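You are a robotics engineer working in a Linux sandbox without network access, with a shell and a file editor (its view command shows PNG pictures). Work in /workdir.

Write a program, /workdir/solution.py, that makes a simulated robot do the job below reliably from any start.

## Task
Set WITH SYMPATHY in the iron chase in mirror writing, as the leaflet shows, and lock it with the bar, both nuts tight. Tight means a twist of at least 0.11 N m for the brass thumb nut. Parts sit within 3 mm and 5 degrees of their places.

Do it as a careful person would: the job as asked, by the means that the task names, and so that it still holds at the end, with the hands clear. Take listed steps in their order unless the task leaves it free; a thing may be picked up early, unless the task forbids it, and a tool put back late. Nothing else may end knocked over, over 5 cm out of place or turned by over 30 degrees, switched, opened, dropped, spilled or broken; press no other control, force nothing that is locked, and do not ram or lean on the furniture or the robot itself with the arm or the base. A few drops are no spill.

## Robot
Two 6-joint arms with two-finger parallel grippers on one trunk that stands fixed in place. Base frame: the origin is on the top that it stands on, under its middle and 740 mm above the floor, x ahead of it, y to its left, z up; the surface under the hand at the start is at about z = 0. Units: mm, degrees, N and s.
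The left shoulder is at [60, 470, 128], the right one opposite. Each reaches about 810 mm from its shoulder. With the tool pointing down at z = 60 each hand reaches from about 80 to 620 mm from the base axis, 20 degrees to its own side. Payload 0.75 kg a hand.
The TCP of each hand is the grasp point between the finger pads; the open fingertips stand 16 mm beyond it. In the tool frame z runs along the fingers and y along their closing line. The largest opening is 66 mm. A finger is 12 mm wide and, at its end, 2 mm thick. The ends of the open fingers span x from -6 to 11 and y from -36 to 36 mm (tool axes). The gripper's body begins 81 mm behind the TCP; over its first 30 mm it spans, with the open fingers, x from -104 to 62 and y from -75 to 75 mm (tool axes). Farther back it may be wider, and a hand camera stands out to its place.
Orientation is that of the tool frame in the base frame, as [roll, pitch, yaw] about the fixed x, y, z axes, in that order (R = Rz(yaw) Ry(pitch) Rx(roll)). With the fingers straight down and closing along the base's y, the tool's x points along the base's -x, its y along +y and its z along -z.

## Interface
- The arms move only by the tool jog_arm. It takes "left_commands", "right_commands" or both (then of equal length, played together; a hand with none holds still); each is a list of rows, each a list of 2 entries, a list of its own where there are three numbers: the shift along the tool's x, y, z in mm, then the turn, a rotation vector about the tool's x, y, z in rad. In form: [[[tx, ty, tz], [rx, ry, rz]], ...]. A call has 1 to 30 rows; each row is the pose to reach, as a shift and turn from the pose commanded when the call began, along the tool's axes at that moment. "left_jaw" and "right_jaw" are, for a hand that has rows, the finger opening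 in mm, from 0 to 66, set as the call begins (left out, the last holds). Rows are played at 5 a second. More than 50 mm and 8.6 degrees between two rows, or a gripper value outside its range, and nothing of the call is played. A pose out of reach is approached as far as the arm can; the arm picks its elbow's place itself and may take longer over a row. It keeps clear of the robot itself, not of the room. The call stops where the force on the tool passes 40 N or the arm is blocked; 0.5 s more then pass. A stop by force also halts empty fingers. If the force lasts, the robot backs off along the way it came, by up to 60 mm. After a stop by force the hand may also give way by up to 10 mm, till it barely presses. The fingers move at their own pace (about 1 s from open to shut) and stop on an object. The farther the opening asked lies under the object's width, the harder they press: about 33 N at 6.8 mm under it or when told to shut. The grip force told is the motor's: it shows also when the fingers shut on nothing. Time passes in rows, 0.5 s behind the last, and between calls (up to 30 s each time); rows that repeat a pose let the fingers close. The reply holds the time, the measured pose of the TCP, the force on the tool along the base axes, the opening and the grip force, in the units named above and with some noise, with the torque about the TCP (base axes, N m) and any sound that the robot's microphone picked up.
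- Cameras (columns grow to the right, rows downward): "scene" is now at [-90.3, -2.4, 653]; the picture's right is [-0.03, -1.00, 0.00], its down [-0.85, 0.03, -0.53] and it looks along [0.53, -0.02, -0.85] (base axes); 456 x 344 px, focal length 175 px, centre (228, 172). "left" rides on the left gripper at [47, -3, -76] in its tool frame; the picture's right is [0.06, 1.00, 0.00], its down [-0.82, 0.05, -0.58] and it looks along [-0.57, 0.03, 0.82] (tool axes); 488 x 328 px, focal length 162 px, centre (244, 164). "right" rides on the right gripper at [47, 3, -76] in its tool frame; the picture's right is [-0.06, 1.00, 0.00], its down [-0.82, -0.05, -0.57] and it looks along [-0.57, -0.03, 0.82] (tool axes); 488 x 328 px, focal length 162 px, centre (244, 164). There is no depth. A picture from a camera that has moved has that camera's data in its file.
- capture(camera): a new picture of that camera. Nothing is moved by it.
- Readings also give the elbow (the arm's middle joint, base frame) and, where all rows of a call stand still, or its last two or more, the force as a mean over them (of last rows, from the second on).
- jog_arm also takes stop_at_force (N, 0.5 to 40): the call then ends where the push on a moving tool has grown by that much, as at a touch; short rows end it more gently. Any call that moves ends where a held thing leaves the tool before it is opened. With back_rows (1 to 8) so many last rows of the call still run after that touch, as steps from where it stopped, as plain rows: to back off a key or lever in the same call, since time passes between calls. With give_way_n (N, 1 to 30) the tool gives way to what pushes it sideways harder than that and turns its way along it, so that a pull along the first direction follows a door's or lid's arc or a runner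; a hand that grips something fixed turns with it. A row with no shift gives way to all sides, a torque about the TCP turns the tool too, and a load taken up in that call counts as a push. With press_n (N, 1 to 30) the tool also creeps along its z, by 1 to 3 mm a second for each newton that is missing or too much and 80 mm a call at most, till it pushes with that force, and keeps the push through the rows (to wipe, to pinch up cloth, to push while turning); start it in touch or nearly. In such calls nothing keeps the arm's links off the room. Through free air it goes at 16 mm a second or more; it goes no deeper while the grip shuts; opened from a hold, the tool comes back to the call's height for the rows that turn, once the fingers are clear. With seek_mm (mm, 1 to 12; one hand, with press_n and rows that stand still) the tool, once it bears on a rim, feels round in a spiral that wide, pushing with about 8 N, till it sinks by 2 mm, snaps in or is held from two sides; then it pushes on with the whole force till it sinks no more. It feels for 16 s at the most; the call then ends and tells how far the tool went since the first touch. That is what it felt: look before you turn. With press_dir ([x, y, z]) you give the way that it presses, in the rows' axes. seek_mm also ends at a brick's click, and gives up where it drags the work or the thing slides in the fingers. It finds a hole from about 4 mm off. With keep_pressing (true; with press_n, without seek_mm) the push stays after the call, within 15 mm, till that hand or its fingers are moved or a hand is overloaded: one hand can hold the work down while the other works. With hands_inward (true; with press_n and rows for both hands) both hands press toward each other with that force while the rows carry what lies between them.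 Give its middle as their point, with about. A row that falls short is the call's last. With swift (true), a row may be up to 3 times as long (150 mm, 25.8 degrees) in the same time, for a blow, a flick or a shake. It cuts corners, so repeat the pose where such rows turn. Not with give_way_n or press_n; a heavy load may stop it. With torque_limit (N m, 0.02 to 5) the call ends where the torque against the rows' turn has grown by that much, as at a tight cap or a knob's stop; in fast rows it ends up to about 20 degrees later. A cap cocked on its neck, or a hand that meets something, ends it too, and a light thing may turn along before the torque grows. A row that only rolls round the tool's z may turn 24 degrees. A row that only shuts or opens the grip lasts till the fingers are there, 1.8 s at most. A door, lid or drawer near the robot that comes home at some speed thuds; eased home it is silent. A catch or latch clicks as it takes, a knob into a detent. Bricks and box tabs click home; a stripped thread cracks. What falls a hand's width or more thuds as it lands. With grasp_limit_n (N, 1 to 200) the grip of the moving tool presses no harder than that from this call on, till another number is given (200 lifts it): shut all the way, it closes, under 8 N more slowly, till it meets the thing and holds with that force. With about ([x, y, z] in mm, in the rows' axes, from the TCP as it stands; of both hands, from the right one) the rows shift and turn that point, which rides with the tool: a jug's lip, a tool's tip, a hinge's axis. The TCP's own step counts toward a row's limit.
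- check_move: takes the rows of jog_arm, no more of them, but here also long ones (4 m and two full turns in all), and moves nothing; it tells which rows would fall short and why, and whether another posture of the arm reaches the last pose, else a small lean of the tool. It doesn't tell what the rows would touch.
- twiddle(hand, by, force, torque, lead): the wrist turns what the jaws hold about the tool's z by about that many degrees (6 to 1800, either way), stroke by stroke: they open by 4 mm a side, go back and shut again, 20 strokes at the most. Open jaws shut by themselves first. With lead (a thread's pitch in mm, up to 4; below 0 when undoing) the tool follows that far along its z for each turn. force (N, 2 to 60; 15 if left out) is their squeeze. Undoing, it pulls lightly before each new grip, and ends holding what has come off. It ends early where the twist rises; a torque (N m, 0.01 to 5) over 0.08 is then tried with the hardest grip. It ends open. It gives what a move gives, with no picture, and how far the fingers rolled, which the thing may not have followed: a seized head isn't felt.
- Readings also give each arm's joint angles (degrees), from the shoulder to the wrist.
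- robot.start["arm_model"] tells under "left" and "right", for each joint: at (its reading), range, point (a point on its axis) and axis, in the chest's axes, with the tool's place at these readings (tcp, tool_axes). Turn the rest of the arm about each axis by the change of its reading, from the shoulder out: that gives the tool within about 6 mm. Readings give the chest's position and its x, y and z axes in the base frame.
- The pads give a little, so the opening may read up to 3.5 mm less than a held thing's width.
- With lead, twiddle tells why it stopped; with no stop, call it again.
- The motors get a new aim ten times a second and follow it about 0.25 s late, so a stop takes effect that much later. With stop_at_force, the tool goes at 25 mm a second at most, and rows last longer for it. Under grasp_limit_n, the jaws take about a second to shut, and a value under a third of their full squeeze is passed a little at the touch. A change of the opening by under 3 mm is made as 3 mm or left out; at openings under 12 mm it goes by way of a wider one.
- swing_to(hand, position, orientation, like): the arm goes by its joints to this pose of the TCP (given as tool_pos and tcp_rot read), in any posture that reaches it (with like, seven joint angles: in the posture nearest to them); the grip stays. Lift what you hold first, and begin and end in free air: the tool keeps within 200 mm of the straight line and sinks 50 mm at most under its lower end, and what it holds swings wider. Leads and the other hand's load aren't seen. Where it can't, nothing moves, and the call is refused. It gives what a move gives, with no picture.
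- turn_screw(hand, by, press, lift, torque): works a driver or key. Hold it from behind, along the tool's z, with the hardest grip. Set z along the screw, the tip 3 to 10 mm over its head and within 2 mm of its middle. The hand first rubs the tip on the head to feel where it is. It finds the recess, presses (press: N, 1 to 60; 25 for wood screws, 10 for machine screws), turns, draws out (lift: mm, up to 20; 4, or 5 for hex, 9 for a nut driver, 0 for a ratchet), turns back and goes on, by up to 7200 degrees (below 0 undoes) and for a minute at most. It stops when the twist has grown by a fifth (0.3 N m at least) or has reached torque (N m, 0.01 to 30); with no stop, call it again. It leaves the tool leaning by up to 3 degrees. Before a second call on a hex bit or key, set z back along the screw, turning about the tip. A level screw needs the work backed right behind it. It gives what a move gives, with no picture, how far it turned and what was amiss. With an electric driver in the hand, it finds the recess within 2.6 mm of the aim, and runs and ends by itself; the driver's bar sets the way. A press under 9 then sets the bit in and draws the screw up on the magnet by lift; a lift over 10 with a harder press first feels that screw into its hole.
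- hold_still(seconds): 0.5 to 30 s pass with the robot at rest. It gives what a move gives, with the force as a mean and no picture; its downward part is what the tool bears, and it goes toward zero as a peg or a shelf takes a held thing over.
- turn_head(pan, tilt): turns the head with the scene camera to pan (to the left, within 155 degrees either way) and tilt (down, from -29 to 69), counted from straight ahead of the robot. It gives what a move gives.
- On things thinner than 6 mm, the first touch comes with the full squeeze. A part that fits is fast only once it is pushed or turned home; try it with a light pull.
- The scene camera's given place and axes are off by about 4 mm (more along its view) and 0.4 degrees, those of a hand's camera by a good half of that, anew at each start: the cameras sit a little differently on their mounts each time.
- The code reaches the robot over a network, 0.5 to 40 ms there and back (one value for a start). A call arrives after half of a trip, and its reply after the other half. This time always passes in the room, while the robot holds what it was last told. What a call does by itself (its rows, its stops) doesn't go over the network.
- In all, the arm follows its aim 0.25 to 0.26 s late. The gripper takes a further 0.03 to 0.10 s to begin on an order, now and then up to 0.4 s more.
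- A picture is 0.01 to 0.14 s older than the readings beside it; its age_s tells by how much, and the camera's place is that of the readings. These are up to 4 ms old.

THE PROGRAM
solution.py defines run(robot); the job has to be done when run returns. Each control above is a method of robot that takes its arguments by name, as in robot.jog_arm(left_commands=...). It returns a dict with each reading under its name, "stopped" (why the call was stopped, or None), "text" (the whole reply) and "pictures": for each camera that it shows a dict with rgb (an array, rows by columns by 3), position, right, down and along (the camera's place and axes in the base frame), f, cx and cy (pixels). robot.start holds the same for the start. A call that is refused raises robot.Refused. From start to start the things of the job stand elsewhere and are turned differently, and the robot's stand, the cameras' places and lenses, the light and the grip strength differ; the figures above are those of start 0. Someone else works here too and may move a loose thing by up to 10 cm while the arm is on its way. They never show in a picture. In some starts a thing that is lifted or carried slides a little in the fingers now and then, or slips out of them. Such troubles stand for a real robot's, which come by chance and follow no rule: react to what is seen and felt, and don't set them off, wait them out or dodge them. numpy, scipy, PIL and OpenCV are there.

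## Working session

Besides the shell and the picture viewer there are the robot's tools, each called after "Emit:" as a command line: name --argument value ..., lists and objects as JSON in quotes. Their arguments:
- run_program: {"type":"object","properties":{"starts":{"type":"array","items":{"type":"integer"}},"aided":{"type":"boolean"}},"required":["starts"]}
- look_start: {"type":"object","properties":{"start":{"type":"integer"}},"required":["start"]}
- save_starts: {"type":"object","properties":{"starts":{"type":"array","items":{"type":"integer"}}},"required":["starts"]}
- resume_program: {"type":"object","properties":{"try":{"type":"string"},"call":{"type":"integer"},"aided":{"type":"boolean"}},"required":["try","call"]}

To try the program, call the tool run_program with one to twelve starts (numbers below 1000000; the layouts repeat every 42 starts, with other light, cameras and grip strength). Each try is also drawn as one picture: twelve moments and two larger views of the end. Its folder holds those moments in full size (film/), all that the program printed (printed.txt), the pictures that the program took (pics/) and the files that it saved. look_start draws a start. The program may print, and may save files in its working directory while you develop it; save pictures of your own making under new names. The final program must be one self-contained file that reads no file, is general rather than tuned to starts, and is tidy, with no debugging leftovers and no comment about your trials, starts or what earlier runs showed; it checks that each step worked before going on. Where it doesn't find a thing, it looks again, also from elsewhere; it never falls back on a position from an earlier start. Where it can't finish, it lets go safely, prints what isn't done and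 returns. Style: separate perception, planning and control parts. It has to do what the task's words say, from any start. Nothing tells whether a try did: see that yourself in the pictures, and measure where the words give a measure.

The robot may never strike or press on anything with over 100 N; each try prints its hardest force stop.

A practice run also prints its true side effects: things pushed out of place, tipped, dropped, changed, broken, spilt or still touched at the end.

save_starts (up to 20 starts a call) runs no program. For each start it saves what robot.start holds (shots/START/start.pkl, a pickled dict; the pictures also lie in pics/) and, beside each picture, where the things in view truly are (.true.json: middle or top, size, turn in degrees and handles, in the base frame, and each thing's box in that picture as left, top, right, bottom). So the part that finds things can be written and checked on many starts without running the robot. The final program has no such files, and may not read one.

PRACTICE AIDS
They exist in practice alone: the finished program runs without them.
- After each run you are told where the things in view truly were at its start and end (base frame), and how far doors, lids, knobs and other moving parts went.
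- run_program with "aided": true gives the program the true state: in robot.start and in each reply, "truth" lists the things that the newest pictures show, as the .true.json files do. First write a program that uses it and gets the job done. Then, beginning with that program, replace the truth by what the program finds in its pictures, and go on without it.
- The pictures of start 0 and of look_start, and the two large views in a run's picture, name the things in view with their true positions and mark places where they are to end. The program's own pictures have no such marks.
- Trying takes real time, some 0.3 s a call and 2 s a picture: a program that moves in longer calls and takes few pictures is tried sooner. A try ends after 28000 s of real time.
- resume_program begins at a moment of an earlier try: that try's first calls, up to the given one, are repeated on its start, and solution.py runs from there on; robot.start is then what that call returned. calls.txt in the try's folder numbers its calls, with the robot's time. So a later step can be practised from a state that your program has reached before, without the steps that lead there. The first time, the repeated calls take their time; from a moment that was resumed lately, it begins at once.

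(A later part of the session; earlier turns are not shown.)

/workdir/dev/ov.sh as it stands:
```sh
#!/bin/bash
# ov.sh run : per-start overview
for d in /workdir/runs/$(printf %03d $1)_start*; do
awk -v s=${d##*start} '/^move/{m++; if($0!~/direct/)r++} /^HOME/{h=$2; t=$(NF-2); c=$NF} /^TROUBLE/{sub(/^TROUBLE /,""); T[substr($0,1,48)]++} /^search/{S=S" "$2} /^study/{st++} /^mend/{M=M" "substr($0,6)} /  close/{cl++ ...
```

View /workdir/tmp/o.png

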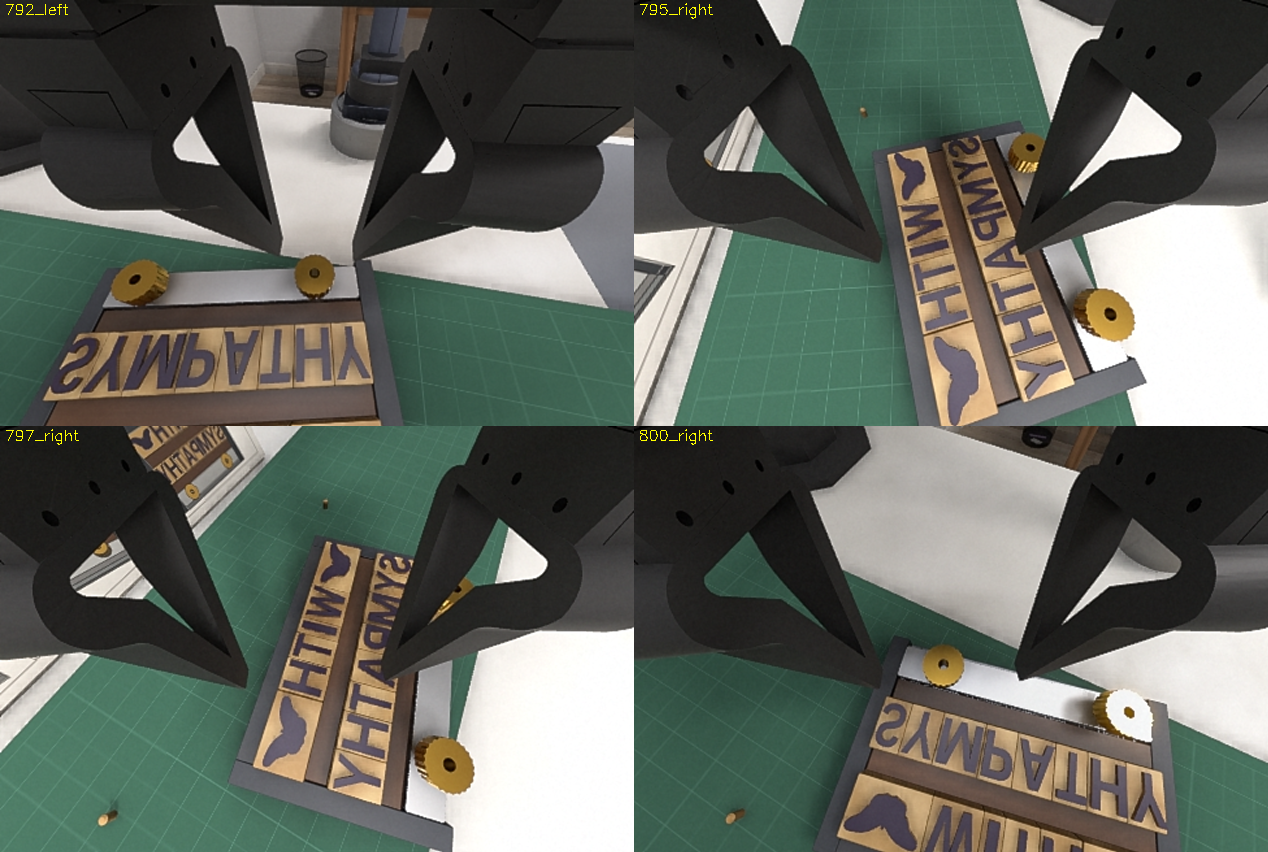

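Emit:
run_program --starts '[3024,3025,3026,3027,3028,3029,3030,3031,3032,3033,3034,3035]' --aided true

```text
start 3024: the program ran to its end; ended at 964 s after 766 calls; force stops 0; side effects: none; picture: runs/047_start3024/film.png
truly, at the start (base frame, mm): iron chase middle [297.0, 35.0, 26.0], turned -90.0 degrees; butterfly block middle [219.0, -358.0, 23.0], turned -98.0 degrees; letter w block middle [169.0, 309.0, 12.0], turned 58.0 degrees; letter i block middle [366.0, -172.0, 23.0], turned -158.0 degrees; letter t block middle [304.0, 192.0, 23.0], turned 179.0 degrees; letter h block middle [236.0, -108.0, 23.0], turned -139.0 degrees; butterfly block middle [264.0, 457.0, 18.0], turned -118.0 degrees; letter s block middle [218.0, 183.0, 23.0], turned 167.0 degrees; letter y block middle [338.0, -239.0, 23.0], turned 2.0 degrees; letter m block middle [201.0, 124.0, 23.0], turned 168.0 degrees; letter p block middle [158.0, -366.0, 12.0], turned -95.0 degrees; letter a block middle [266.0, 375.0, 23.0], turned 10.0 degrees; letter t block middle [464.0, -191.0, 23.0], turned 59.0 degrees; letter h block middle [431.0, 168.0, 23.0], turned -179.0 degrees; letter y block middle [158.0, -75.0, 12.0], turned -166.0 degrees; spacing strip middle [422.0, 315.0, 18.0], turned -123.0 degrees
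truly, at the end (base frame, mm): iron chase middle [298.0, 34.0, 26.0], turned -90.0 degrees; butterfly block middle [335.0, -30.0, 29.0], turned -90.0 degrees; letter w block middle [335.0, 7.0, 29.0], turned -90.0 degrees; letter i block middle [335.0, 28.0, 29.0], turned 90.0 degrees; letter t block middle [335.0, 43.0, 29.0], turned -90.0 degrees; letter h block middle [291.0, 88.0, 29.0], turned -90.0 degrees; butterfly block middle [335.0, 97.0, 29.0], turned -90.0 degrees; letter s block middle [291.0, -43.0, 29.0], turned -90.0 degrees; letter y block middle [291.0, -23.0, 29.0], turned -90.0 degrees; letter m block middle [291.0, 1.0, 29.0], turned -90.0 degrees; letter p block middle [291.0, 25.0, 29.0], turned -90.0 degrees; letter a block middle [291.0, 46.0, 29.0], turned -90.0 degrees; letter t block middle [291.0, 67.0, 29.0], turned -90.0 degrees; letter h block middle [335.0, 64.0, 29.0], turned -90.0 degrees; letter y block middle [291.0, 109.0, 29.0], turned -90.0 degrees; spacing strip middle [313.0, 34.0, 24.0], turned -90.0 degrees
Set and locked.

start 3025: the program ran to its end; ended at 987 s after 847 calls; force stops 0; side effects: none; picture: runs/047_start3025/film.png
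truly, at the start (base frame, mm): iron chase middle [298.0, 35.0, 26.0], turned -90.0 degrees; butterfly block middle [155.0, -265.0, 12.0], turned -42.0 degrees; letter w block middle [158.0, 322.0, 12.0], turned -112.0 degrees; letter i block middle [281.0, -116.0, 23.0], turned 146.0 degrees; letter t block middle [436.0, 175.0, 23.0], turned 101.0 degrees; letter h block middle [171.0, -319.0, 11.0], turned -2.0 degrees; butterfly block middle [293.0, 360.0, 23.0], turned 80.0 degrees; letter s block middle [289.0, 253.0, 23.0], turned 91.0 degrees; letter y block middle [296.0, -229.0, 23.0], turned -162.0 degrees; letter m block middle [342.0, 307.0, 23.0], turned -170.0 degrees; letter p block middle [151.0, 23.0, 12.0], turned -172.0 degrees; letter a block middle [238.0, 454.0, 12.0], turned -22.0 degrees; letter t block middle [447.0, -250.0, 23.0], turned 76.0 degrees; letter h block middle [226.0, 245.0, 23.0], turned 53.0 degrees; letter y block middle [181.0, -147.0, 12.0], turned 69.0 degrees; spacing strip middle [462.0, 312.0, 18.0], turned -146.0 degrees
truly, at the end (base frame, mm): iron chase middle [298.0, 35.0, 26.0], turned -90.0 degrees; butterfly block middle [335.0, -29.0, 29.0], turned -90.0 degrees; letter w block middle [335.0, 8.0, 29.0], turned -90.0 degrees; letter i block middle [335.0, 28.0, 29.0], turned 90.0 degrees; letter t block middle [335.0, 44.0, 29.0], turned -90.0 degrees; letter h block middle [291.0, 88.0, 29.0], turned -90.0 degrees; butterfly block middle [335.0, 98.0, 29.0], turned -90.0 degrees; letter s block middle [291.0, -42.0, 29.0], turned -90.0 degrees; letter y block middle [291.0, -23.0, 29.0], turned -90.0 degrees; letter m block middle [291.0, 1.0, 29.0], turned -90.0 degrees; letter p block middle [291.0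, 25.0, 29.0], turned -90.0 degrees; letter a block middle [291.0, 47.0, 29.0], turned -90.0 degrees; letter t block middle [291.0, 68.0, 29.0], turned -90.0 degrees; letter h block middle [335.0, 64.0, 29.0], turned -90.0 degrees; letter y block middle [291.0, 110.0, 29.0], turned -90.0 degrees; spacing strip middle [313.0, 34.0, 24.0], turned -90.0 degrees
Set and locked.

start 3026: the program ran to its end; ended at 1225 s after 990 calls; force stops 0; side effects: none; picture: runs/047_start3026/film.png
truly, at the start (base frame, mm): iron chase middle [297.0, 85.0, 26.0], turned -90.0 degrees; butterfly block middle [225.0, -70.0, 23.0], turned 57.0 degrees; letter w block middle [189.0, 371.0, 19.0], turned 113.0 degrees; letter i block middle [346.0, -82.0, 23.0], turned -171.0 degrees; letter t block middle [431.0, 324.0, 23.0], turned -94.0 degrees; letter h block middle [154.0, -67.0, 12.0], turned 143.0 degrees; butterfly block middle [180.0, 437.0, 12.0], turned 88.0 degrees; letter s block middle [284.0, 234.0, 23.0], turned -26.0 degrees; letter y block middle [292.0, -233.0, 23.0], turned -156.0 degrees; letter m block middle [334.0, 274.0, 23.0], turned -79.0 degrees; letter p block middle [170.0, -245.0, 12.0], turned 84.0 degrees; letter a block middle [187.0, 507.0, 12.0], turned -6.0 degrees; letter t block middle [502.0, -168.0, 10.0], turned 4.0 degrees; letter h block middle [218.0, 292.0, 23.0], turned -161.0 degrees; letter y block middle [248.0, -345.0, 11.0], turned 39.0 degrees; spacing strip middle [381.0, 435.0, 18.0], turned -111.0 degrees
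truly, at the end (base frame, mm): iron chase middle [298.0, 84.0, 26.0], turned -90.0 degrees; butterfly block middle [336.0, 20.0, 29.0], turned -90.0 degrees; letter w block middle [336.0, 57.0, 29.0], turned -90.0 degrees; letter i block middle [336.0, 77.0, 29.0], turned 90.0 degrees; letter t block middle [336.0, 93.0, 29.0], turned -90.0 degrees; letter h block middle [292.0, 137.0, 29.0], turned -90.0 degrees; butterfly block middle [335.0, 147.0, 29.0], turned -90.0 degrees; letter s block middle [292.0, 7.0, 29.0], turned -90.0 degrees; letter y block middle [292.0, 26.0, 29.0], turned -90.0 degrees; letter m block middle [292.0, 50.0, 29.0], turned -90.0 degrees; letter p block middle [292.0, 74.0, 29.0], turned -90.0 degrees; letter a block middle [292.0, 96.0, 29.0], turned -90.0 degrees; letter t block middle [292.0, 117.0, 29.0], turned -90.0 degrees; letter h block middle [336.0, 113.0, 29.0], turned -90.0 degrees; letter y block middle [291.0, 159.0, 29.0], turned -90.0 degrees; spacing strip middle [314.0, 83.0, 24.0], turned -90.0 degrees
Set and locked.

start 3027: the program ran to its end; ended at 1032 s after 967 calls; force stops 0; side effects: none; picture: runs/047_start3027/film.png
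truly, at the start (base frame, mm): iron chase middle [298.0, 235.0, 26.0], turned -90.0 degrees; butterfly block middle [148.0, 52.0, 12.0], turned 97.0 degrees; letter w block middle [310.0, 524.0, 23.0], turned -154.0 degrees; letter i block middle [451.0, 120.0, 23.0], turned -4.0 degrees; letter t block middle [377.0, 407.0, 23.0], turned 56.0 degrees; letter h block middle [246.0, -158.0, 23.0], turned 116.0 degrees; butterfly block middle [167.0, 581.0, 12.0], turned 138.0 degrees; letter s block middle [210.0, 405.0, 23.0], turned 103.0 degrees; letter y block middle [326.0, -138.0, 23.0], turned -127.0 degrees; letter m block middle [434.0, 445.0, 23.0], turned 145.0 degrees; letter p block middle [164.0, -113.0, 12.0], turned -6.0 degrees; letter a block middle [236.0, 619.0, 23.0], turned 0.0 degrees; letter t block middle [422.0, -40.0, 23.0], turned 51.0 degrees; letter h block middle [189.0, 478.0, 18.0], turned 121.0 degrees; letter y block middle [166.0, -19.0, 12.0], turned -4.0 degrees; spacing strip middle [383.0, 613.0, 18.0], turned 168.0 degrees
truly, at the end (base frame, mm): iron chase middle [297.0, 235.0, 26.0], turned -90.0 degrees; butterfly block middle [335.0, 171.0, 29.0], turned -90.0 degrees; letter w block middle [335.0, 207.0, 29.0], turned -90.0 degrees; letter i block middle [335.0, 228.0, 29.0], turned -90.0 degrees; letter t block middle [335.0, 243.0, 29.0], turned -90.0 degrees; letter h block middle [335.0, 264.0, 29.0], turned -90.0 degrees; butterfly block middle [335.0, 298.0, 29.0], turned -90.0 degrees; letter s block middle [291.0, 157.0, 29.0], turned -90.0 degrees; letter y block middle [291.0, 309.0, 29.0], turned -90.0 degrees; letter m block middle [291.0, 201.0, 29.0], turned -90.0 degrees; letter p block middle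 [291.0, 224.0, 29.0], turned -90.0 degrees; letter a block middle [291.0, 246.0, 29.0], turned -90.0 degrees; letter t block middle [291.0, 267.0, 29.0], turned -90.0 degrees; letter h block middle [291.0, 288.0, 29.0], turned -90.0 degrees; letter y block middle [291.0, 177.0, 29.0], turned -90.0 degrees; spacing strip middle [313.0, 234.0, 24.0], turned -90.0 degrees
Set and locked.

start 3028: the program ran to its end; ended at 1092 s after 923 calls; force stops 0; side effects: none; picture: runs/047_start3028/film.png
truly, at the start (base frame, mm): iron chase middle [297.0, 135.0, 26.0], turned -90.0 degrees; butterfly block middle [151.0, 33.0, 12.0], turned 23.0 degrees; letter w block middle [281.0, 415.0, 23.0], turned -39.0 degrees; letter i block middle [292.0, -54.0, 23.0], turned -98.0 degrees; letter t block middle [218.0, 402.0, 23.0], turned 124.0 degrees; letter h block middle [184.0, -184.0, 17.0], turned -87.0 degrees; butterfly block middle [300.0, 521.0, 23.0], turned -143.0 degrees; letter s block middle [221.0, 271.0, 23.0], turned -62.0 degrees; letter y block middle [475.0, -127.0, 23.0], turned -45.0 degrees; letter m block middle [434.0, 390.0, 23.0], turned 120.0 degrees; letter p block middle [221.0, -91.0, 23.0], turned 19.0 degrees; letter a block middle [181.0, 531.0, 12.0], turned -73.0 degrees; letter t block middle [342.0, -140.0, 23.0], turned 19.0 degrees; letter h block middle [163.0, 318.0, 11.0], turned -76.0 degrees; letter y block middle [162.0, -71.0, 12.0], turned -88.0 degrees; spacing strip middle [444.0, 462.0, 18.0], turned -165.0 degrees
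truly, at the end (base frame, mm): iron chase middle [297.0, 135.0, 26.0], turned -90.0 degrees; butterfly block middle [334.0, 71.0, 29.0], turned -90.0 degrees; letter w block middle [335.0, 107.0, 29.0], turned -90.0 degrees; letter i block middle [335.0, 128.0, 29.0], turned -90.0 degrees; letter t block middle [335.0, 143.0, 29.0], turned -90.0 degrees; letter h block middle [335.0, 164.0, 29.0], turned -90.0 degrees; butterfly block middle [335.0, 198.0, 29.0], turned -90.0 degrees; letter s block middle [290.0, 58.0, 29.0], turned -90.0 degrees; letter y block middle [291.0, 77.0, 29.0], turned -90.0 degrees; letter m block middle [291.0, 101.0, 29.0], turned -90.0 degrees; letter p block middle [291.0, 125.0, 29.0], turned -90.0 degrees; letter a block middle [291.0, 146.0, 29.0], turned -90.0 degrees; letter t block middle [291.0, 167.0, 29.0], turned -90.0 degrees; letter h block middle [291.0, 188.0, 29.0], turned -90.0 degrees; letter y block middle [292.0, 210.0, 29.0], turned -90.0 degrees; spacing strip middle [313.0, 134.0, 24.0], turned -90.0 degrees
Set and locked.

start 3029: the program ran to its end; ended at 988 s after 758 calls; force stops 0; side effects: none; picture: runs/047_start3029/film.png
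truly, at the start (base frame, mm): iron chase middle [298.0, 35.0, 26.0], turned -90.0 degrees; butterfly block middle [184.0, 94.0, 18.0], turned -42.0 degrees; letter w block middle [245.0, 324.0, 23.0], turned -91.0 degrees; letter i block middle [324.0, -173.0, 23.0], turned -8.0 degrees; letter t block middle [286.0, 233.0, 23.0], turned 60.0 degrees; letter h block middle [219.0, -357.0, 23.0], turned 133.0 degrees; butterfly block middle [166.0, 374.0, 12.0], turned 100.0 degrees; letter s block middle [230.0, 213.0, 23.0], turned 127.0 degrees; letter y block middle [337.0, -353.0, 23.0], turned 32.0 degrees; letter m block middle [348.0, 262.0, 23.0], turned -11.0 degrees; letter p block middle [187.0, -171.0, 18.0], turned 126.0 degrees; letter a block middle [279.0, 417.0, 23.0], turned 142.0 degrees; letter t block middle [430.0, -221.0, 23.0], turned 35.0 degrees; letter h block middle [235.0, 275.0, 23.0], turned -38.0 degrees; letter y block middle [177.0, -296.0, 12.0], turned -147.0 degrees; spacing strip middle [373.0, 389.0, 18.0], turned 101.0 degrees
truly, at the end (base frame, mm): iron chase middle [297.0, 35.0, 26.0], turned -90.0 degrees; butterfly block middle [334.0, -29.0, 29.0], turned -90.0 degrees; letter w block middle [335.0, 8.0, 29.0], turned -90.0 degrees; letter i block middle [335.0, 28.0, 29.0], turned -90.0 degrees; letter t block middle [291.0, 68.0, 29.0], turned -90.0 degrees; letter h block middle [291.0, 88.0, 29.0], turned -90.0 degrees; butterfly block middle [335.0, 99.0, 29.0], turned -90.0 degrees; letter s block middle [290.0, -42.0, 29.0], turned -90.0 degrees; letter y block middle [291.0, 110.0, 29.0], turned -90.0 degrees; letter m block middle [290.0, 1.0, 29.0], turned -90.0 degrees; letter p block middle [291.0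, 25.0, 29.0], turned -90.0 degrees; letter a block middle [291.0, 47.0, 29.0], turned -90.0 degrees; letter t block middle [335.0, 44.0, 29.0], turned -90.0 degrees; letter h block middle [335.0, 64.0, 29.0], turned -90.0 degrees; letter y block middle [290.0, -23.0, 29.0], turned -90.0 degrees; spacing strip middle [313.0, 35.0, 24.0], turned -90.0 degrees
Set and locked.

start 3030: the program ran to its end; ended at 1354 s after 1110 calls; force stops 0; side effects: none; picture: runs/047_start3030/film.png
truly, at the start (base frame, mm): iron chase middle [298.0, 85.0, 26.0], turned -90.0 degrees; butterfly block middle [182.0, -139.0, 16.0], turned -90.0 degrees; letter w block middle [157.0, 372.0, 12.0], turned -148.0 degrees; letter i block middle [454.0, -97.0, 23.0], turned -9.0 degrees; letter t block middle [344.0, 258.0, 23.0], turned -26.0 degrees; letter h block middle [256.0, -313.0, 23.0], turned -160.0 degrees; butterfly block middle [198.0, 512.0, 12.0], turned -13.0 degrees; letter s block middle [372.0, 329.0, 23.0], turned 167.0 degrees; letter y block middle [440.0, -194.0, 23.0], turned 44.0 degrees; letter m block middle [291.0, 286.0, 23.0], turned 55.0 degrees; letter p block middle [171.0, -74.0, 12.0], turned -176.0 degrees; letter a block middle [306.0, 504.0, 12.0], turned 20.0 degrees; letter t block middle [323.0, -283.0, 23.0], turned -146.0 degrees; letter h block middle [170.0, 209.0, 11.0], turned -129.0 degrees; letter y block middle [168.0, -288.0, 11.0], turned 44.0 degrees; spacing strip middle [455.0, 389.0, 18.0], turned 65.0 degrees
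truly, at the end (base frame, mm): iron chase middle [297.0, 85.0, 26.0], turned -90.0 degrees; butterfly block middle [335.0, 21.0, 29.0], turned -90.0 degrees; letter w block middle [335.0, 57.0, 29.0], turned -90.0 degrees; letter i block middle [335.0, 78.0, 29.0], turned 90.0 degrees; letter t block middle [335.0, 93.0, 29.0], turned -90.0 degrees; letter h block middle [335.0, 114.0, 29.0], turned -90.0 degrees; butterfly block middle [335.0, 147.0, 29.0], turned -90.0 degrees; letter s block middle [291.0, 7.0, 29.0], turned -90.0 degrees; letter y block middle [291.0, 27.0, 29.0], turned -90.0 degrees; letter m block middle [291.0, 51.0, 29.0], turned -90.0 degrees; letter p block middle [291.0, 74.0, 29.0], turned -90.0 degrees; letter a block middle [291.0, 96.0, 29.0], turned -90.0 degrees; letter t block middle [291.0, 117.0, 29.0], turned -90.0 degrees; letter h block middle [291.0, 137.0, 29.0], turned -90.0 degrees; letter y block middle [291.0, 159.0, 29.0], turned -90.0 degrees; spacing strip middle [313.0, 84.0, 24.0], turned 90.0 degrees
Set and locked.

start 3031: the program ran to its end; ended at 602 s after 743 calls; force stops 0; side effects: none; picture: runs/047_start3031/film.png
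truly, at the start (base frame, mm): iron chase middle [298.0, 135.0, 26.0], turned -90.0 degrees; butterfly block middle [157.0, -108.0, 12.0], turned -42.0 degrees; letter w block middle [189.0, 438.0, 19.0], turned -130.0 degrees; letter i block middle [471.0, 132.0, 23.0], turned 26.0 degrees; letter t block middle [432.0, 299.0, 23.0], turned -29.0 degrees; letter h block middle [172.0, 7.0, 11.0], turned 25.0 degrees; butterfly block middle [303.0, 555.0, 12.0], turned -10.0 degrees; letter s block middle [273.0, 268.0, 23.0], turned 158.0 degrees; letter y block middle [441.0, -96.0, 23.0], turned -23.0 degrees; letter m block middle [206.0, 331.0, 23.0], turned 6.0 degrees; letter p block middle [210.0, -294.0, 10.0], turned 104.0 degrees; letter a block middle [202.0, 522.0, 23.0], turned 149.0 degrees; letter t block middle [427.0, -198.0, 23.0], turned -37.0 degrees; letter h block middle [170.0, 212.0, 15.0], turned 87.0 degrees; letter y block middle [274.0, -195.0, 23.0], turned -62.0 degrees; spacing strip middle [443.0, 384.0, 18.0], turned 175.0 degrees
truly, at the end (base frame, mm): iron chase middle [298.0, 135.0, 26.0], turned -90.0 degrees; butterfly block middle [157.0, -108.0, 12.0], turned -42.0 degrees; letter w block middle [335.0, 108.0, 29.0], turned -90.0 degrees; letter i block middle [335.0, 128.0, 29.0], turned -90.0 degrees; letter t block middle [335.0, 144.0, 29.0], turned -91.0 degrees; letter h block middle [294.0, 336.0, 23.0], turned 26.0 degrees; butterfly block middle [335.0, 71.0, 29.0], turned -90.0 degrees; letter s block middle [273.0, 268.0, 23.0], turned 158.0 degrees; letter y block middle [441.0, -96.0, 23.0], turned -23.0 degrees; letter m block middle [206.0, 331.0, 23.0], turned 6.0 degrees; letter p block middle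 [210.0, -294.0, 10.0], turned 104.0 degrees; letter a block middle [202.0, 522.0, 23.0], turned 149.0 degrees; letter t block middle [427.0, -198.0, 23.0], turned -37.0 degrees; letter h block middle [315.0, 486.0, 22.0], turned -153.0 degrees; letter y block middle [274.0, -195.0, 23.0], turned -62.0 degrees; spacing strip middle [443.0, 384.0, 18.0], turned 175.0 degrees
Stopped: the H could not be set.
Not in place: H, butterfly, strip, S, Y, M, P, A, T, H, Y, strip, bar, nut, nut

start 3032: the program ran to its end; ended at 1042 s after 810 calls; force stops 0; side effects: none; picture: runs/047_start3032/film.png
truly, at the start (base frame, mm): iron chase middle [298.0, -15.0, 26.0], turned -90.0 degrees; butterfly block middle [163.0, -304.0, 12.0], turned -131.0 degrees; letter w block middle [143.0, 293.0, 12.0], turned 3.0 degrees; letter i block middle [466.0, -181.0, 23.0], turned -157.0 degrees; letter t block middle [306.0, 130.0, 23.0], turned 114.0 degrees; letter h block middle [261.0, -159.0, 23.0], turned -18.0 degrees; butterfly block middle [302.0, 379.0, 23.0], turned -66.0 degrees; letter s block middle [205.0, 202.0, 23.0], turned -122.0 degrees; letter y block middle [349.0, -298.0, 23.0], turned 90.0 degrees; letter m block middle [302.0, 255.0, 23.0], turned 27.0 degrees; letter p block middle [174.0, -28.0, 10.0], turned -1.0 degrees; letter a block middle [174.0, 314.0, 12.0], turned -88.0 degrees; letter t block middle [421.0, -236.0, 23.0], turned 180.0 degrees; letter h block middle [279.0, 190.0, 23.0], turned 157.0 degrees; letter y block middle [277.0, -298.0, 23.0], turned -37.0 degrees; spacing strip middle [427.0, 280.0, 18.0], turned -28.0 degrees
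truly, at the end (base frame, mm): iron chase middle [298.0, -17.0, 26.0], turned -90.0 degrees; butterfly block middle [336.0, -81.0, 29.0], turned -90.0 degrees; letter w block middle [335.0, -44.0, 29.0], turned -90.0 degrees; letter i block middle [335.0, -23.0, 29.0], turned -90.0 degrees; letter t block middle [291.0, 16.0, 29.0], turned -90.0 degrees; letter h block middle [291.0, 36.0, 29.0], turned -90.0 degrees; butterfly block middle [335.0, 46.0, 29.0], turned -90.0 degrees; letter s block middle [291.0, -94.0, 29.0], turned -90.0 degrees; letter y block middle [291.0, -75.0, 29.0], turned -90.0 degrees; letter m block middle [291.0, -51.0, 29.0], turned -90.0 degrees; letter p block middle [291.0, -27.0, 29.0], turned -90.0 degrees; letter a block middle [291.0, -6.0, 29.0], turned -90.0 degrees; letter t block middle [335.0, -8.0, 29.0], turned -90.0 degrees; letter h block middle [335.0, 13.0, 29.0], turned -90.0 degrees; letter y block middle [291.0, 58.0, 29.0], turned -90.0 degrees; spacing strip middle [269.0, -17.0, 24.0], turned 90.0 degrees
Set and locked.

start 3033: the program ran to its end; ended at 999 s after 842 calls; force stops 0; side effects: none; picture: runs/047_start3033/film.png
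truly, at the start (base frame, mm): iron chase middle [298.0, -15.0, 26.0], turned -90.0 degrees; butterfly block middle [251.0, -408.0, 23.0], turned 58.0 degrees; letter w block middle [171.0, 281.0, 12.0], turned -128.0 degrees; letter i block middle [286.0, -208.0, 23.0], turned -14.0 degrees; letter t block middle [172.0, 120.0, 15.0], turned 65.0 degrees; letter h block middle [248.0, -171.0, 23.0], turned 10.0 degrees; butterfly block middle [186.0, 358.0, 19.0], turned 156.0 degrees; letter s block middle [301.0, 254.0, 23.0], turned -35.0 degrees; letter y block middle [338.0, -306.0, 23.0], turned 7.0 degrees; letter m block middle [287.0, 175.0, 23.0], turned -2.0 degrees; letter p block middle [183.0, -408.0, 12.0], turned -28.0 degrees; letter a block middle [262.0, 375.0, 23.0], turned 93.0 degrees; letter t block middle [497.0, -257.0, 17.0], turned -68.0 degrees; letter h block middle [241.0, 242.0, 23.0], turned -128.0 degrees; letter y block middle [206.0, -291.0, 23.0], turned 30.0 degrees; spacing strip middle [388.0, 375.0, 18.0], turned 171.0 degrees
truly, at the end (base frame, mm): iron chase middle [298.0, -15.0, 26.0], turned -90.0 degrees; butterfly block middle [335.0, -79.0, 29.0], turned -90.0 degrees; letter w block middle [335.0, -42.0, 29.0], turned -90.0 degrees; letter i block middle [335.0, -22.0, 29.0], turned -90.0 degrees; letter t block middle [291.0, 17.0, 29.0], turned -90.0 degrees; letter h block middle [291.0, 38.0, 29.0], turned -90.0 degrees; butterfly block middle [335.0, 48.0, 29.0], turned -90.0 degrees; letter s block middle [291.0, -92.0, 29.0], turned -90.0 degrees; letter y block middle [291.0, -73.0, 29.0], turned -90.0 degrees; letter m block middle [291.0, -49.0, 29.0], turned -90.0 degrees; letter p block middle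 [291.0, -25.0, 29.0], turned -90.0 degrees; letter a block middle [291.0, -4.0, 29.0], turned -90.0 degrees; letter t block middle [335.0, -6.0, 29.0], turned -90.0 degrees; letter h block middle [335.0, 14.0, 29.0], turned -90.0 degrees; letter y block middle [291.0, 59.0, 29.0], turned -90.0 degrees; spacing strip middle [269.0, -15.0, 24.0], turned -90.0 degrees
Set and locked.

start 3034: the program ran to its end; ended at 587 s after 458 calls; force stops 0; side effects: none; picture: runs/047_start3034/film.png
truly, at the start (base frame, mm): iron chase middle [297.0, 35.0, 26.0], turned -90.0 degrees; butterfly block middle [184.0, -175.0, 18.0], turned 129.0 degrees; letter w block middle [323.0, 469.0, 12.0], turned -116.0 degrees; letter i block middle [315.0, -120.0, 23.0], turned -84.0 degrees; letter t block middle [295.0, 307.0, 23.0], turned 153.0 degrees; letter h block middle [183.0, -338.0, 16.0], turned 89.0 degrees; butterfly block middle [310.0, 360.0, 23.0], turned -159.0 degrees; letter s block middle [245.0, 190.0, 23.0], turned -90.0 degrees; letter y block middle [299.0, -335.0, 23.0], turned -30.0 degrees; letter m block middle [395.0, 171.0, 23.0], turned 22.0 degrees; letter p block middle [187.0, -102.0, 18.0], turned -115.0 degrees; letter a block middle [244.0, 428.0, 23.0], turned -50.0 degrees; letter t block middle [343.0, -214.0, 23.0], turned -71.0 degrees; letter h block middle [333.0, 256.0, 23.0], turned 7.0 degrees; letter y block middle [250.0, -180.0, 23.0], turned -107.0 degrees; spacing strip middle [422.0, 333.0, 18.0], turned 132.0 degrees
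truly, at the end (base frame, mm): iron chase middle [298.0, 35.0, 26.0], turned -90.0 degrees; butterfly block middle [184.0, -175.0, 18.0], turned 129.0 degrees; letter w block middle [323.0, 469.0, 12.0], turned -116.0 degrees; letter i block middle [315.0, -120.0, 23.0], turned -84.0 degrees; letter t block middle [295.0, 307.0, 23.0], turned 153.0 degrees; letter h block middle [183.0, -338.0, 16.0], turned 89.0 degrees; butterfly block middle [455.0, 216.0, 23.0], turned -61.0 degrees; letter s block middle [245.0, 190.0, 23.0], turned -90.0 degrees; letter y block middle [299.0, -335.0, 23.0], turned -30.0 degrees; letter m block middle [395.0, 171.0, 23.0], turned 22.0 degrees; letter p block middle [187.0, -103.0, 18.0], turned -113.0 degrees; letter a block middle [244.0, 428.0, 23.0], turned -50.0 degrees; letter t block middle [343.0, -214.0, 23.0], turned -71.0 degrees; letter h block middle [333.0, 256.0, 23.0], turned 7.0 degrees; letter y block middle [250.0, -180.0, 23.0], turned -107.0 degrees; spacing strip middle [422.0, 333.0, 18.0], turned 132.0 degrees
Stopped: the butterfly could not be set.
Not in place: butterfly, W, I, T, H, butterfly, strip, S, Y, M, P, A, T, H, Y, strip, bar, nut, nut

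start 3035: the program ran to its end; ended at 1011 s after 813 calls; force stops 0; side effects: none; picture: runs/047_start3035/film.png
truly, at the start (base frame, mm): iron chase middle [298.0, 135.0, 26.0], turned -90.0 degrees; butterfly block middle [178.0, -136.0, 12.0], turned 94.0 degrees; letter w block middle [245.0, 424.0, 23.0], turned -91.0 degrees; letter i block middle [359.0, -78.0, 23.0], turned 70.0 degrees; letter t block middle [245.0, 336.0, 23.0], turned 13.0 degrees; letter h block middle [172.0, 109.0, 12.0], turned 38.0 degrees; butterfly block middle [190.0, 553.0, 12.0], turned -3.0 degrees; letter s block middle [205.0, 307.0, 23.0], turned -16.0 degrees; letter y block middle [470.0, -186.0, 23.0], turned 16.0 degrees; letter m block middle [376.0, 269.0, 23.0], turned -52.0 degrees; letter p block middle [211.0, -251.0, 23.0], turned 123.0 degrees; letter a block middle [246.0, 560.0, 12.0], turned -172.0 degrees; letter t block middle [419.0, -155.0, 23.0], turned -9.0 degrees; letter h block middle [315.0, 350.0, 23.0], turned 14.0 degrees; letter y block middle [269.0, -179.0, 23.0], turned 6.0 degrees; spacing strip middle [415.0, 463.0, 18.0], turned -109.0 degrees
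truly, at the end (base frame, mm): iron chase middle [297.0, 135.0, 26.0], turned -90.0 degrees; butterfly block middle [335.0, 197.0, 29.0], turned -90.0 degrees; letter w block middle [335.0, 107.0, 29.0], turned -90.0 degrees; letter i block middle [335.0, 128.0, 29.0], turned 90.0 degrees; letter t block middle [335.0, 143.0, 29.0], turned -90.0 degrees; letter h block middle [291.0, 189.0, 29.0], turned -90.0 degrees; butterfly block middle [334.0, 71.0, 29.0], turned -90.0 degrees; letter s block middle [290.0, 58.0, 29.0], turned -90.0 degrees; letter y block middle [291.0, 210.0, 29.0], turned -90.0 degrees; letter m block middle [291.0, 101.0, 29.0], turned -90.0 degrees; letter p block middle [291.0, 125.0, 29.0], turned -90.0 degrees; letter a block middle [291.0, 147.0, 29.0], turned -90.0 degrees; letter t block middle [291.0, 168.0, 29.0], turned -90.0 degrees; letter h block middle [335.0, 164.0, 29.0], turned -90.0 degrees; letter y block middle [290.0, 77.0, 29.0], turned -90.0 degrees; spacing strip middle [313.0, 134.0, 24.0], turned -90.0 degrees
Set and locked.
```

```bash
cd /workdir && dev/ov.sh 47; wc -l runs/047_start3031/dev.txt runs/047_start3034/dev.txt; cut -c1-220 runs/047_start3034/dev.txt | head -120
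```

```text
3024 L0 home=18 t=954 cpu=32 moves=22 relays=1 studies=1 close=0 pecks=3 mend [] [] search[ A] | 1x the fingers did not get round a part | 1x the left arm was stopped: stopped in row 8 (left
3025 L1 home=18 t=976 cpu=34 moves=23 relays=4 studies=3 close=0 pecks=3 mend [] search[]
3026 L2 home=18 t=1214 cpu=44 moves=31 relays=9 studies=3 close=0 pecks=7 mend [] [] [] search[ M nut] | 1x the left arm was stopped: stopped in row 1 (left | 1x the M was not where it had been seen
3027 L3 home=18 t=1023 cpu=36 moves=29 relays=8 studies=1 close=0 pecks=3 mend [] search[ T] | 1x the T was not where it had been seen
3028 L4 home=18 t=1082 cpu=41 moves=29 relays=7 studies=2 close=0 pecks=4 mend [] [] [] search[ butterfly W] | 1x the left arm was stopped: stopped in row 10 (lef | 1x the W was not where it had been seen
3029 L5 home=18 t=976 cpu=35 moves=21 relays=2 studies=4 close=0 pecks=3 mend [] search[]
3030 L6 home=18 t=1344 cpu=52 moves=34 relays=14 studies=11 close=0 pecks=4 mend [] [] [] [] search[ Y] | 1x the A has turned in the fingers | 1x the Y was not where it had been seen
3031 L7 home=3 t=237 cpu=25 moves=14 relays=10 studies=20 close=0 pecks=0 mend [] [] [] search[]
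3032 L8 home=18 t=1027 cpu=34 moves=24 relays=5 studies=3 close=0 pecks=5 mend [] search[]
3033 L9 home=18 t=984 cpu=35 moves=25 relays=4 studies=1 close=0 pecks=3 mend [] search[ W] | 1x the grip on the W failed | 1x the W was not where it had been seen
3034 L10 home= t=0 cpu=0 moves=12 relays=0 studies=1 close=0 pecks=0 mend [] [] [] [] [] [] [] [] [] [] [] [] search[] | 12x the butterfly met something on its way
3035 L11 home=18 t=1000 cpu=34 moves=24 relays=3 studies=2 close=0 pecks=6 mend [] search[ I] | 1x the I was not where it had been seen | 1x the grip on the I failed
  353 runs/047_start3031/dev.txt
  341 runs/047_start3034/dev.txt
  694 total
leaflet -246.0 214.0
  view left [-23.72 335.31 136.79] True 1 [ 0.09  0.52 -0.1  -0.1   0.05 -0.  ]
  view left [ 31.5  398.1  134.62] True 2 [ 0.25  0.16  0.06 -0.07 -0.02  0.02]
  view left [-59.25 332.21 134.98] True 3 [ 0.03  0.05 -0.13 -0.02  0.11  0.03]
  view left [ 57.26 268.7  134.76] True 4 [-0.36 -0.11 -0.16  0.01 -0.02  0.06]
  view right [ -22.6  -301.41  135.72] True 1 [-0.16  0.28  0.38 -0.01 -0.01 -0.01]
  view right [  26.46 -398.43  133.64] True 2 [-1.07  0.3  -0.11  0.05 -0.06 -0.04]
  view right [ -58.79 -328.83  135.31] True 3 [ 0.13 -0.07  0.07 -0.01 -0.04 -0.02]
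  view right [  58.66 -271.86  134.31] True 4 [ 0.07  0.08  0.14 -0.22 -0.01 -0.03]
  view right [-120.99 -167.37  121.71] True 5 [ 0.13  0.25  0.99  0.04 -0.14  0.03]
  view right [-121.42 -219.08  120.96] True 6 [-0.06  0.32  0.15 -0.03 -0.04 -0.03]
  view right [-122.85 -426.6   116.28] True 7 [-0.12  0.06  0.1   0.04  0.01  0.06]
  view right [  33.11 -430.86  117.6 ] True 8 [-0.93 -0.07 -0.5   0.19 -0.12 -0.03]
  view right [ 137.11 -375.48  121.09] True 9 [-0.56  0.27  0.37 -0.15 -0.13  0.03]
  view right [  86.5  -112.52  117.24] True 10 [-0.46 -0.15 -0.82  0.25  0.07 -0.01]
  view right [ 137.42 -170.7   117.7 ] True 11 [ 0.03 -0.47 -0.65  0.09  0.01 -0.1 ]
  view right [ 29.36  -8.81 118.06] True 12 [-0.53  0.35 -0.15  0.07 -0.   -0.03]
  view right [-66.98 -64.56 119.57] True 13 [ 0.17  0.66  0.17 -0.04 -0.01  0.07]
  view left [-68.71 403.08 118.09] True 5 [ 0.79 -0.32  0.47 -0.02  0.18 -0.03]
  view left [-122.08  300.7   119.23] True 6 [ 0.03  0.24  0.86 -0.09 -0.   -0.11]
  view left [-120.91  193.49  119.18] True 7 [ 0.5  -0.43  0.42  0.2   0.19 -0.1 ]
  view left [-173.37   88.4   114.65] True 8 [ 0.39 -0.29 -0.82  0.07 -0.18 -0.03]
  view left [-16.74  96.07 119.87] True 9 [-0.15 -0.3  -0.05  0.02 -0.01  0.04]
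  view left [137.25 351.07 119.79] True 10 [-0.12  0.33  0.44 -0.11 -0.19 -0.03]
  view left [137.08 404.99 118.64] True 11 [-0.02  0.16 -0.13 -0.04 -0.04 -0.05]
  view left [136.08 142.11 121.01] True 12 [ 0.08 -0.09  0.05  0.01 -0.03  0.07]
  view left [ 30.73  41.31 114.93] True 13 [ 0.31 -0.26 -0.03 -0.03  0.07  0.04]
     stances 254 29
   seed chase [-41.   0.  23.] 0.87 chase(-42.4,0.3,20.3) y-0 t0 m0.70 g254 v7F True
     stances 186 -61
   seed bar [71.  4. 23.] 0.94 bar(71.9,0.2,18.5) y0 t0 m0.78 g186 v7F True
     stances 102 48
   seed nut [  27. -176.   23.] 0.46 nut(26.1,-176.8,21.5) y-2 t0 m0.74 g102 v7F True
     stances 53 5 56 -9 -24 -14 -28 -26 -27 -24 -29 -47 -25 -23 -37 -18 -10 -27 -20 55 -7 -23 55 -8 -20 -1 -24 -17 -7 -37 -19 -6 -31 -24 -14 -31 -32 -14 -13 -25
   seed nut [-21. 176.  23.] 0.40 nut(-17.0,178.8,21.5) y3 t0 m0.61 g56 v7F True
     stances 295 296
   seed strip [  91. -228.   23.] 0.90 strip(92.9,-230.7,17.4) y9 t0 m0.96 g296 v7F True
     stances 186 186
   seed strip [ 83. 316.  23.] 0.87 strip(81.5,318.3,17.4) y42 t0 m0.81 g186 v7F True
   seed None [ -9. 244.  23.] 0.95 H(-6.9,241.2,22.5) y7 t0 m0.68 g143 v7F True
   seed None [-45. 292.  23.] 0.94 T(-44.9,292.2,22.5) y153 t0 m0.80 g157 v7F True
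   seed None [   3. -248.   23.] 0.93 T(3.0,-248.8,22.5) y-71 t0 m0.88 g197 v7F True
   seed None [ -85. -216.   23.] 0.92 Y(-89.8,-214.7,22.5) y-107 t0 m0.87 g217 v7F True
   seed None [ -41. -372.   23.] 0.92 Y(-40.8,-369.8,22.5) y-30 t0 m0.86 g189 v7F True
   seed None [-149. -136.   12.] 0.90 P(-152.7,-137.1,18.2) y-115 t28 m0.65 g101 v7 True
   seed None [-97. 412.  12.] 0.89 A(-95.6,413.2,23.0) y-50 t1 m0.77 g200 v7 True
   seed None [-149. -376.   12.] 0.89 H(-156.5,-373.5,16.5) y88 t24 m0.77 g208 v7 True
   seed None [ 55. 152.  23.] 0.88 M(54.9,155.9,22.5) y22 t0 m0.49 g55 v7F? True
   seed None [-13. 448.  12.] 0.87 W(-17.0,454.2,11.5) y-117 t0 m0.73 g198 v7F True
   seed None [-21. 352.  23.] 0.85 butterfly(-30.1,345.4,22.5) y-159 t0 m0.79 g173 v6F True
   seed None [-97. 172.  23.] 0.85 S(-94.8,174.7,22.5) y-90 t0 m0.74 g133 v7F True
   seed None [-153. -224.   12.] 0.83 butterfly(-155.5,-209.7,18.6) y129 t16 m0.87 g245 v7 True
   seed None [ -29. -156.   23.] 0.57 I(-25.1,-154.7,22.5) y-84 t0 m0.65 g78 v7F True
   seed None [-221.  464.   12.] 0.40 I(-217.8,459.2,10.4) y-173 t136 m0.28 g-10 v3? True
   seed None [-173. -224.   12.] 0.39 I(-160.8,-209.1,10.6) y-4 t71 m0.60 g3 v7? False
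  view left [ 74.28 175.14  79.84] True 14 [ 0.41 -0.15 -0.26  0.18 -0.1   0.08]
  view left [ 99.01 173.79  80.59] True 15 [ 0.09  0.3   0.05 -0.03  0.08 -0.05]
  view left [ 73.49 123.18  81.5 ] True 16 [-0.86 -0.56 -0.    0.27 -0.11  0.04]
study M(54.9,155.9,22.5) y22 t0 m0.49 g55 v7F?
   -> M(54.9,156.2,22.5) y22 t0 m0.60 g155 v8F M(54.9,156.2,22.5) y22 t0 m0.60 g156 v8F
bench 
    chase(-42.4,0.3,20.3) y-0 t0 m0.70 g254 v7F 
    bar(71.9,0.2,18.5) y0 t0 m0.78 g186 v7F 
    nut(26.1,-176.8,21.5) y-2 t0 m0.74 g102 v7F 
    nut(-17.0,178.8,21.5) y3 t0 m0.61 g56 v7F 
    strip(92.9,-230.7,17.4) y9 t0 m0.96 g296 v7F 
    strip(81.5,318.3,17.4) y42 t0 m0.81 g186 v7F 
    H(-6.9,241.2,22.5) y7 t0 m0.68 g143 v7F 
    T(-44.9,292.2,22.5) y153 t0 m0.80 g157 v7F 
    T(3.0,-248.8,22.5) y-71 t0 m0.88 g197 v7F 
    Y(-89.8,-214.7,22.5) y-107 t0 m0.87 g217 v7F 
    Y(-40.8,-369.8,22.5) y-30 t0 m0.86 g189 v7F 
    P(-152.7,-137.1,18.2) y-115 t28 m0.65 g101 v7 
    A(-95.6,413.2,23.0) y-50 t1 m0.77 g200 v7 
    H(-156.5,-373.5,16.5) y88 t24 m0.77 g208 v7 
    W(-17.0,454.2,11.5) y-117 t0 m0.73 g198 v7F 
    butterfly(-30.1,345.4,22.5) y-159 t0 m0.79 g173 v6F 
    S(-94.8,174.7,22.5) y-90 t0 m0.74 g133 v7F 
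    butterfly(-155.5,-209.7,18.6) y129 t16 m0.87 g245 v7 
    I(-25.1,-154.7,22.5) y-84 t0 m0.65 g78 v7F 
    M(54.9,156.2,22.5) y22 t0 m0.60 g156 v8F
move 0 butterfly(-30.1,345.4,22.5) y-159 t0 m0.79 g173 v6F left cost 1.6 open 44 tilt 10 roll 0 direct
    pick 0.4137225248955836 butterfly(-29.7,345.4,22.5) y-159 t0 m0.86 g42 v0?
    read True butterfly(-29.9,345.4,22.5) y-159 t0 m0.80 g211 v7F
    at t 89.6 [ 1.4  0.5 -1.   0.1  0.   0.2] F [0.0, -0.3, 2.0] o 43.9 0.0
      settle [ 0.    0.    0.   -0.29  0.35  0.31] [ 0.11 -0.01  0.   -0.25  0.21  0.45] t 91.3 [ 0.7  0.5 -0.8 -0.1  0.2 -0. ] F [-0.3, -1.2, 0.0] o 43.9 0.1
    shut t 93.4 [ 0.8  0.5 -0.8 -0.2  0.2 -0. ] F [-0.4, 0.3, 0.1] o 28.8 32.7
    held m0.80 n84 0 [-0.29  0.18 -0.79  0.14  0.24 -0.04] 28.8
    chase True 2 -17 -16 18 m0.57 [-42.42   5.88] 0.28
    bring[-4.   4.   1.5] t 102.2 [ 4.2 -1.4 10.8 -0.8 -0.2  0.1] F [-0.9, 3.7, 15.2] o 28.8 33.1
trouble the butterfly met something on its way
    held m0.85 n84 0 [ 0.15  0.06 -0.37  0.08  0.61 -0.1 ] 28.8
    down t 111.0 [-0.2 -0.4 -0.1 -0.1  0.2 -0.2] F [0.1, -0.4, 3.2] o 28.8 33.1
    rest butterfly(114.2,125.2,22.5) y-90 t0 m0.91 g47 v1F [-0.76  0.24  0.    0.   -0.   -0.33]
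TROUBLE the butterfly met something on its way
  view left [-31.4   45.37  89.74] True 19 [ 0.17 -0.1   0.05  0.01  0.05 -0.01]
  view left [-65.51 -13.35  91.92] True 20 [ 0.13  0.15  0.06 -0.04  0.05 -0.04]
  view left [-33.83  41.98  90.02] True 21 [-0.1   0.33  0.18  0.1  -0.14  0.07]
    chase True 2 5 16 23 m0.52 [-42.05   7.47] -0.01
    chase True 1 42 47 47 m0.72 [-42.23   6.88] 0.05
    chase True 1 28 44 42 m0.69 [-42.07   7.62] 0.00
mend []
move 0 butterfly(114.2,125.2,22.5) y-90 t0 m0.91 g47 v1F left cost 1.4 open 44 tilt 10 roll 0 direct
    pick 0.18626054709423978 butterfly(114.3,125.2,22.5) y-90 t0 m0.88 g44 v0?
    read True butterfly(114.3,125.2,22.5) y-90 t0 m0.91 g91 v2F
      settle [ 0.    0.    0.   -0.41 -0.04  0.23] [-0.01  0.09 -0.12 -0.17 -0.1  -0.05] t 128.5 [ 0.9  0.2 -0.8 -0.2 -0.1  0.2] F [1.8, -0.9, 0.5] o 43.8 0.0
    at t 130.5 [ 0.5 -1.9  0.4 -0.2 -0.2 -0.1] F [-0.4, 0.0, 1.5] o 43.8 0.1
      settle [ 0.    0.    0.    0.43  0.4  -0.28] [-0.07  0.06 -0.23  0.39  0.74 -0.24] t 132.2 [-0.5 -0.6  0.7  0.4  0.1 -0.1] F [-2.5, 1.2, -1.0] o 43.8 0.1
    shut t 134.5 [ 0.2 -1.6  2.7  0.3  0.2  0. ] F [-3.0, 1.5, 0.2] o 28.8 32.5
    held m0.87 n84 0 [ 1.21  0.22 -0.29  0.18 -0.04 -0.03] 28.8
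    chase True 1 13 18 17 m0.54 [-42.59   7.13] 0.12
    bring[-4.   4.   1.5] t 142.2 [ 1.8 -2.3  9.9 -1.  -0.5  0.3] F [-0.1, 1.0, 14.7] o 28.9 33.1
trouble the butterfly met something on its way
    held m0.86 n85 0 [ 0.28  0.06 -0.53  0.05  3.54 -0.05] 28.8
    down t 151.2 [ 0.7  0.4  1.6 -0.1 -0.2  0.1] F [0.4, -0.4, 1.2] o 28.8 33.0
    rest butterfly(68.7,225.9,22.5) y-120 t0 m0.86 g43 v1F [-0.32  0.9   0.    0.   -0.   -0.12]
TROUBLE the butterfly met something on its way
  view left [-34.33  42.85  89.53] True 24 [ 0.54  0.49  0.09 -0.12  0.14 -0.01]
  view left [-64.26 -12.71  90.53] True 25 [ 0.44 -0.24  0.07  0.06  0.07 -0.06]
  view left [-33.99  46.98  87.92] True 26 [ 0.39  0.49  0.18  0.05 -0.01  0.03]
```

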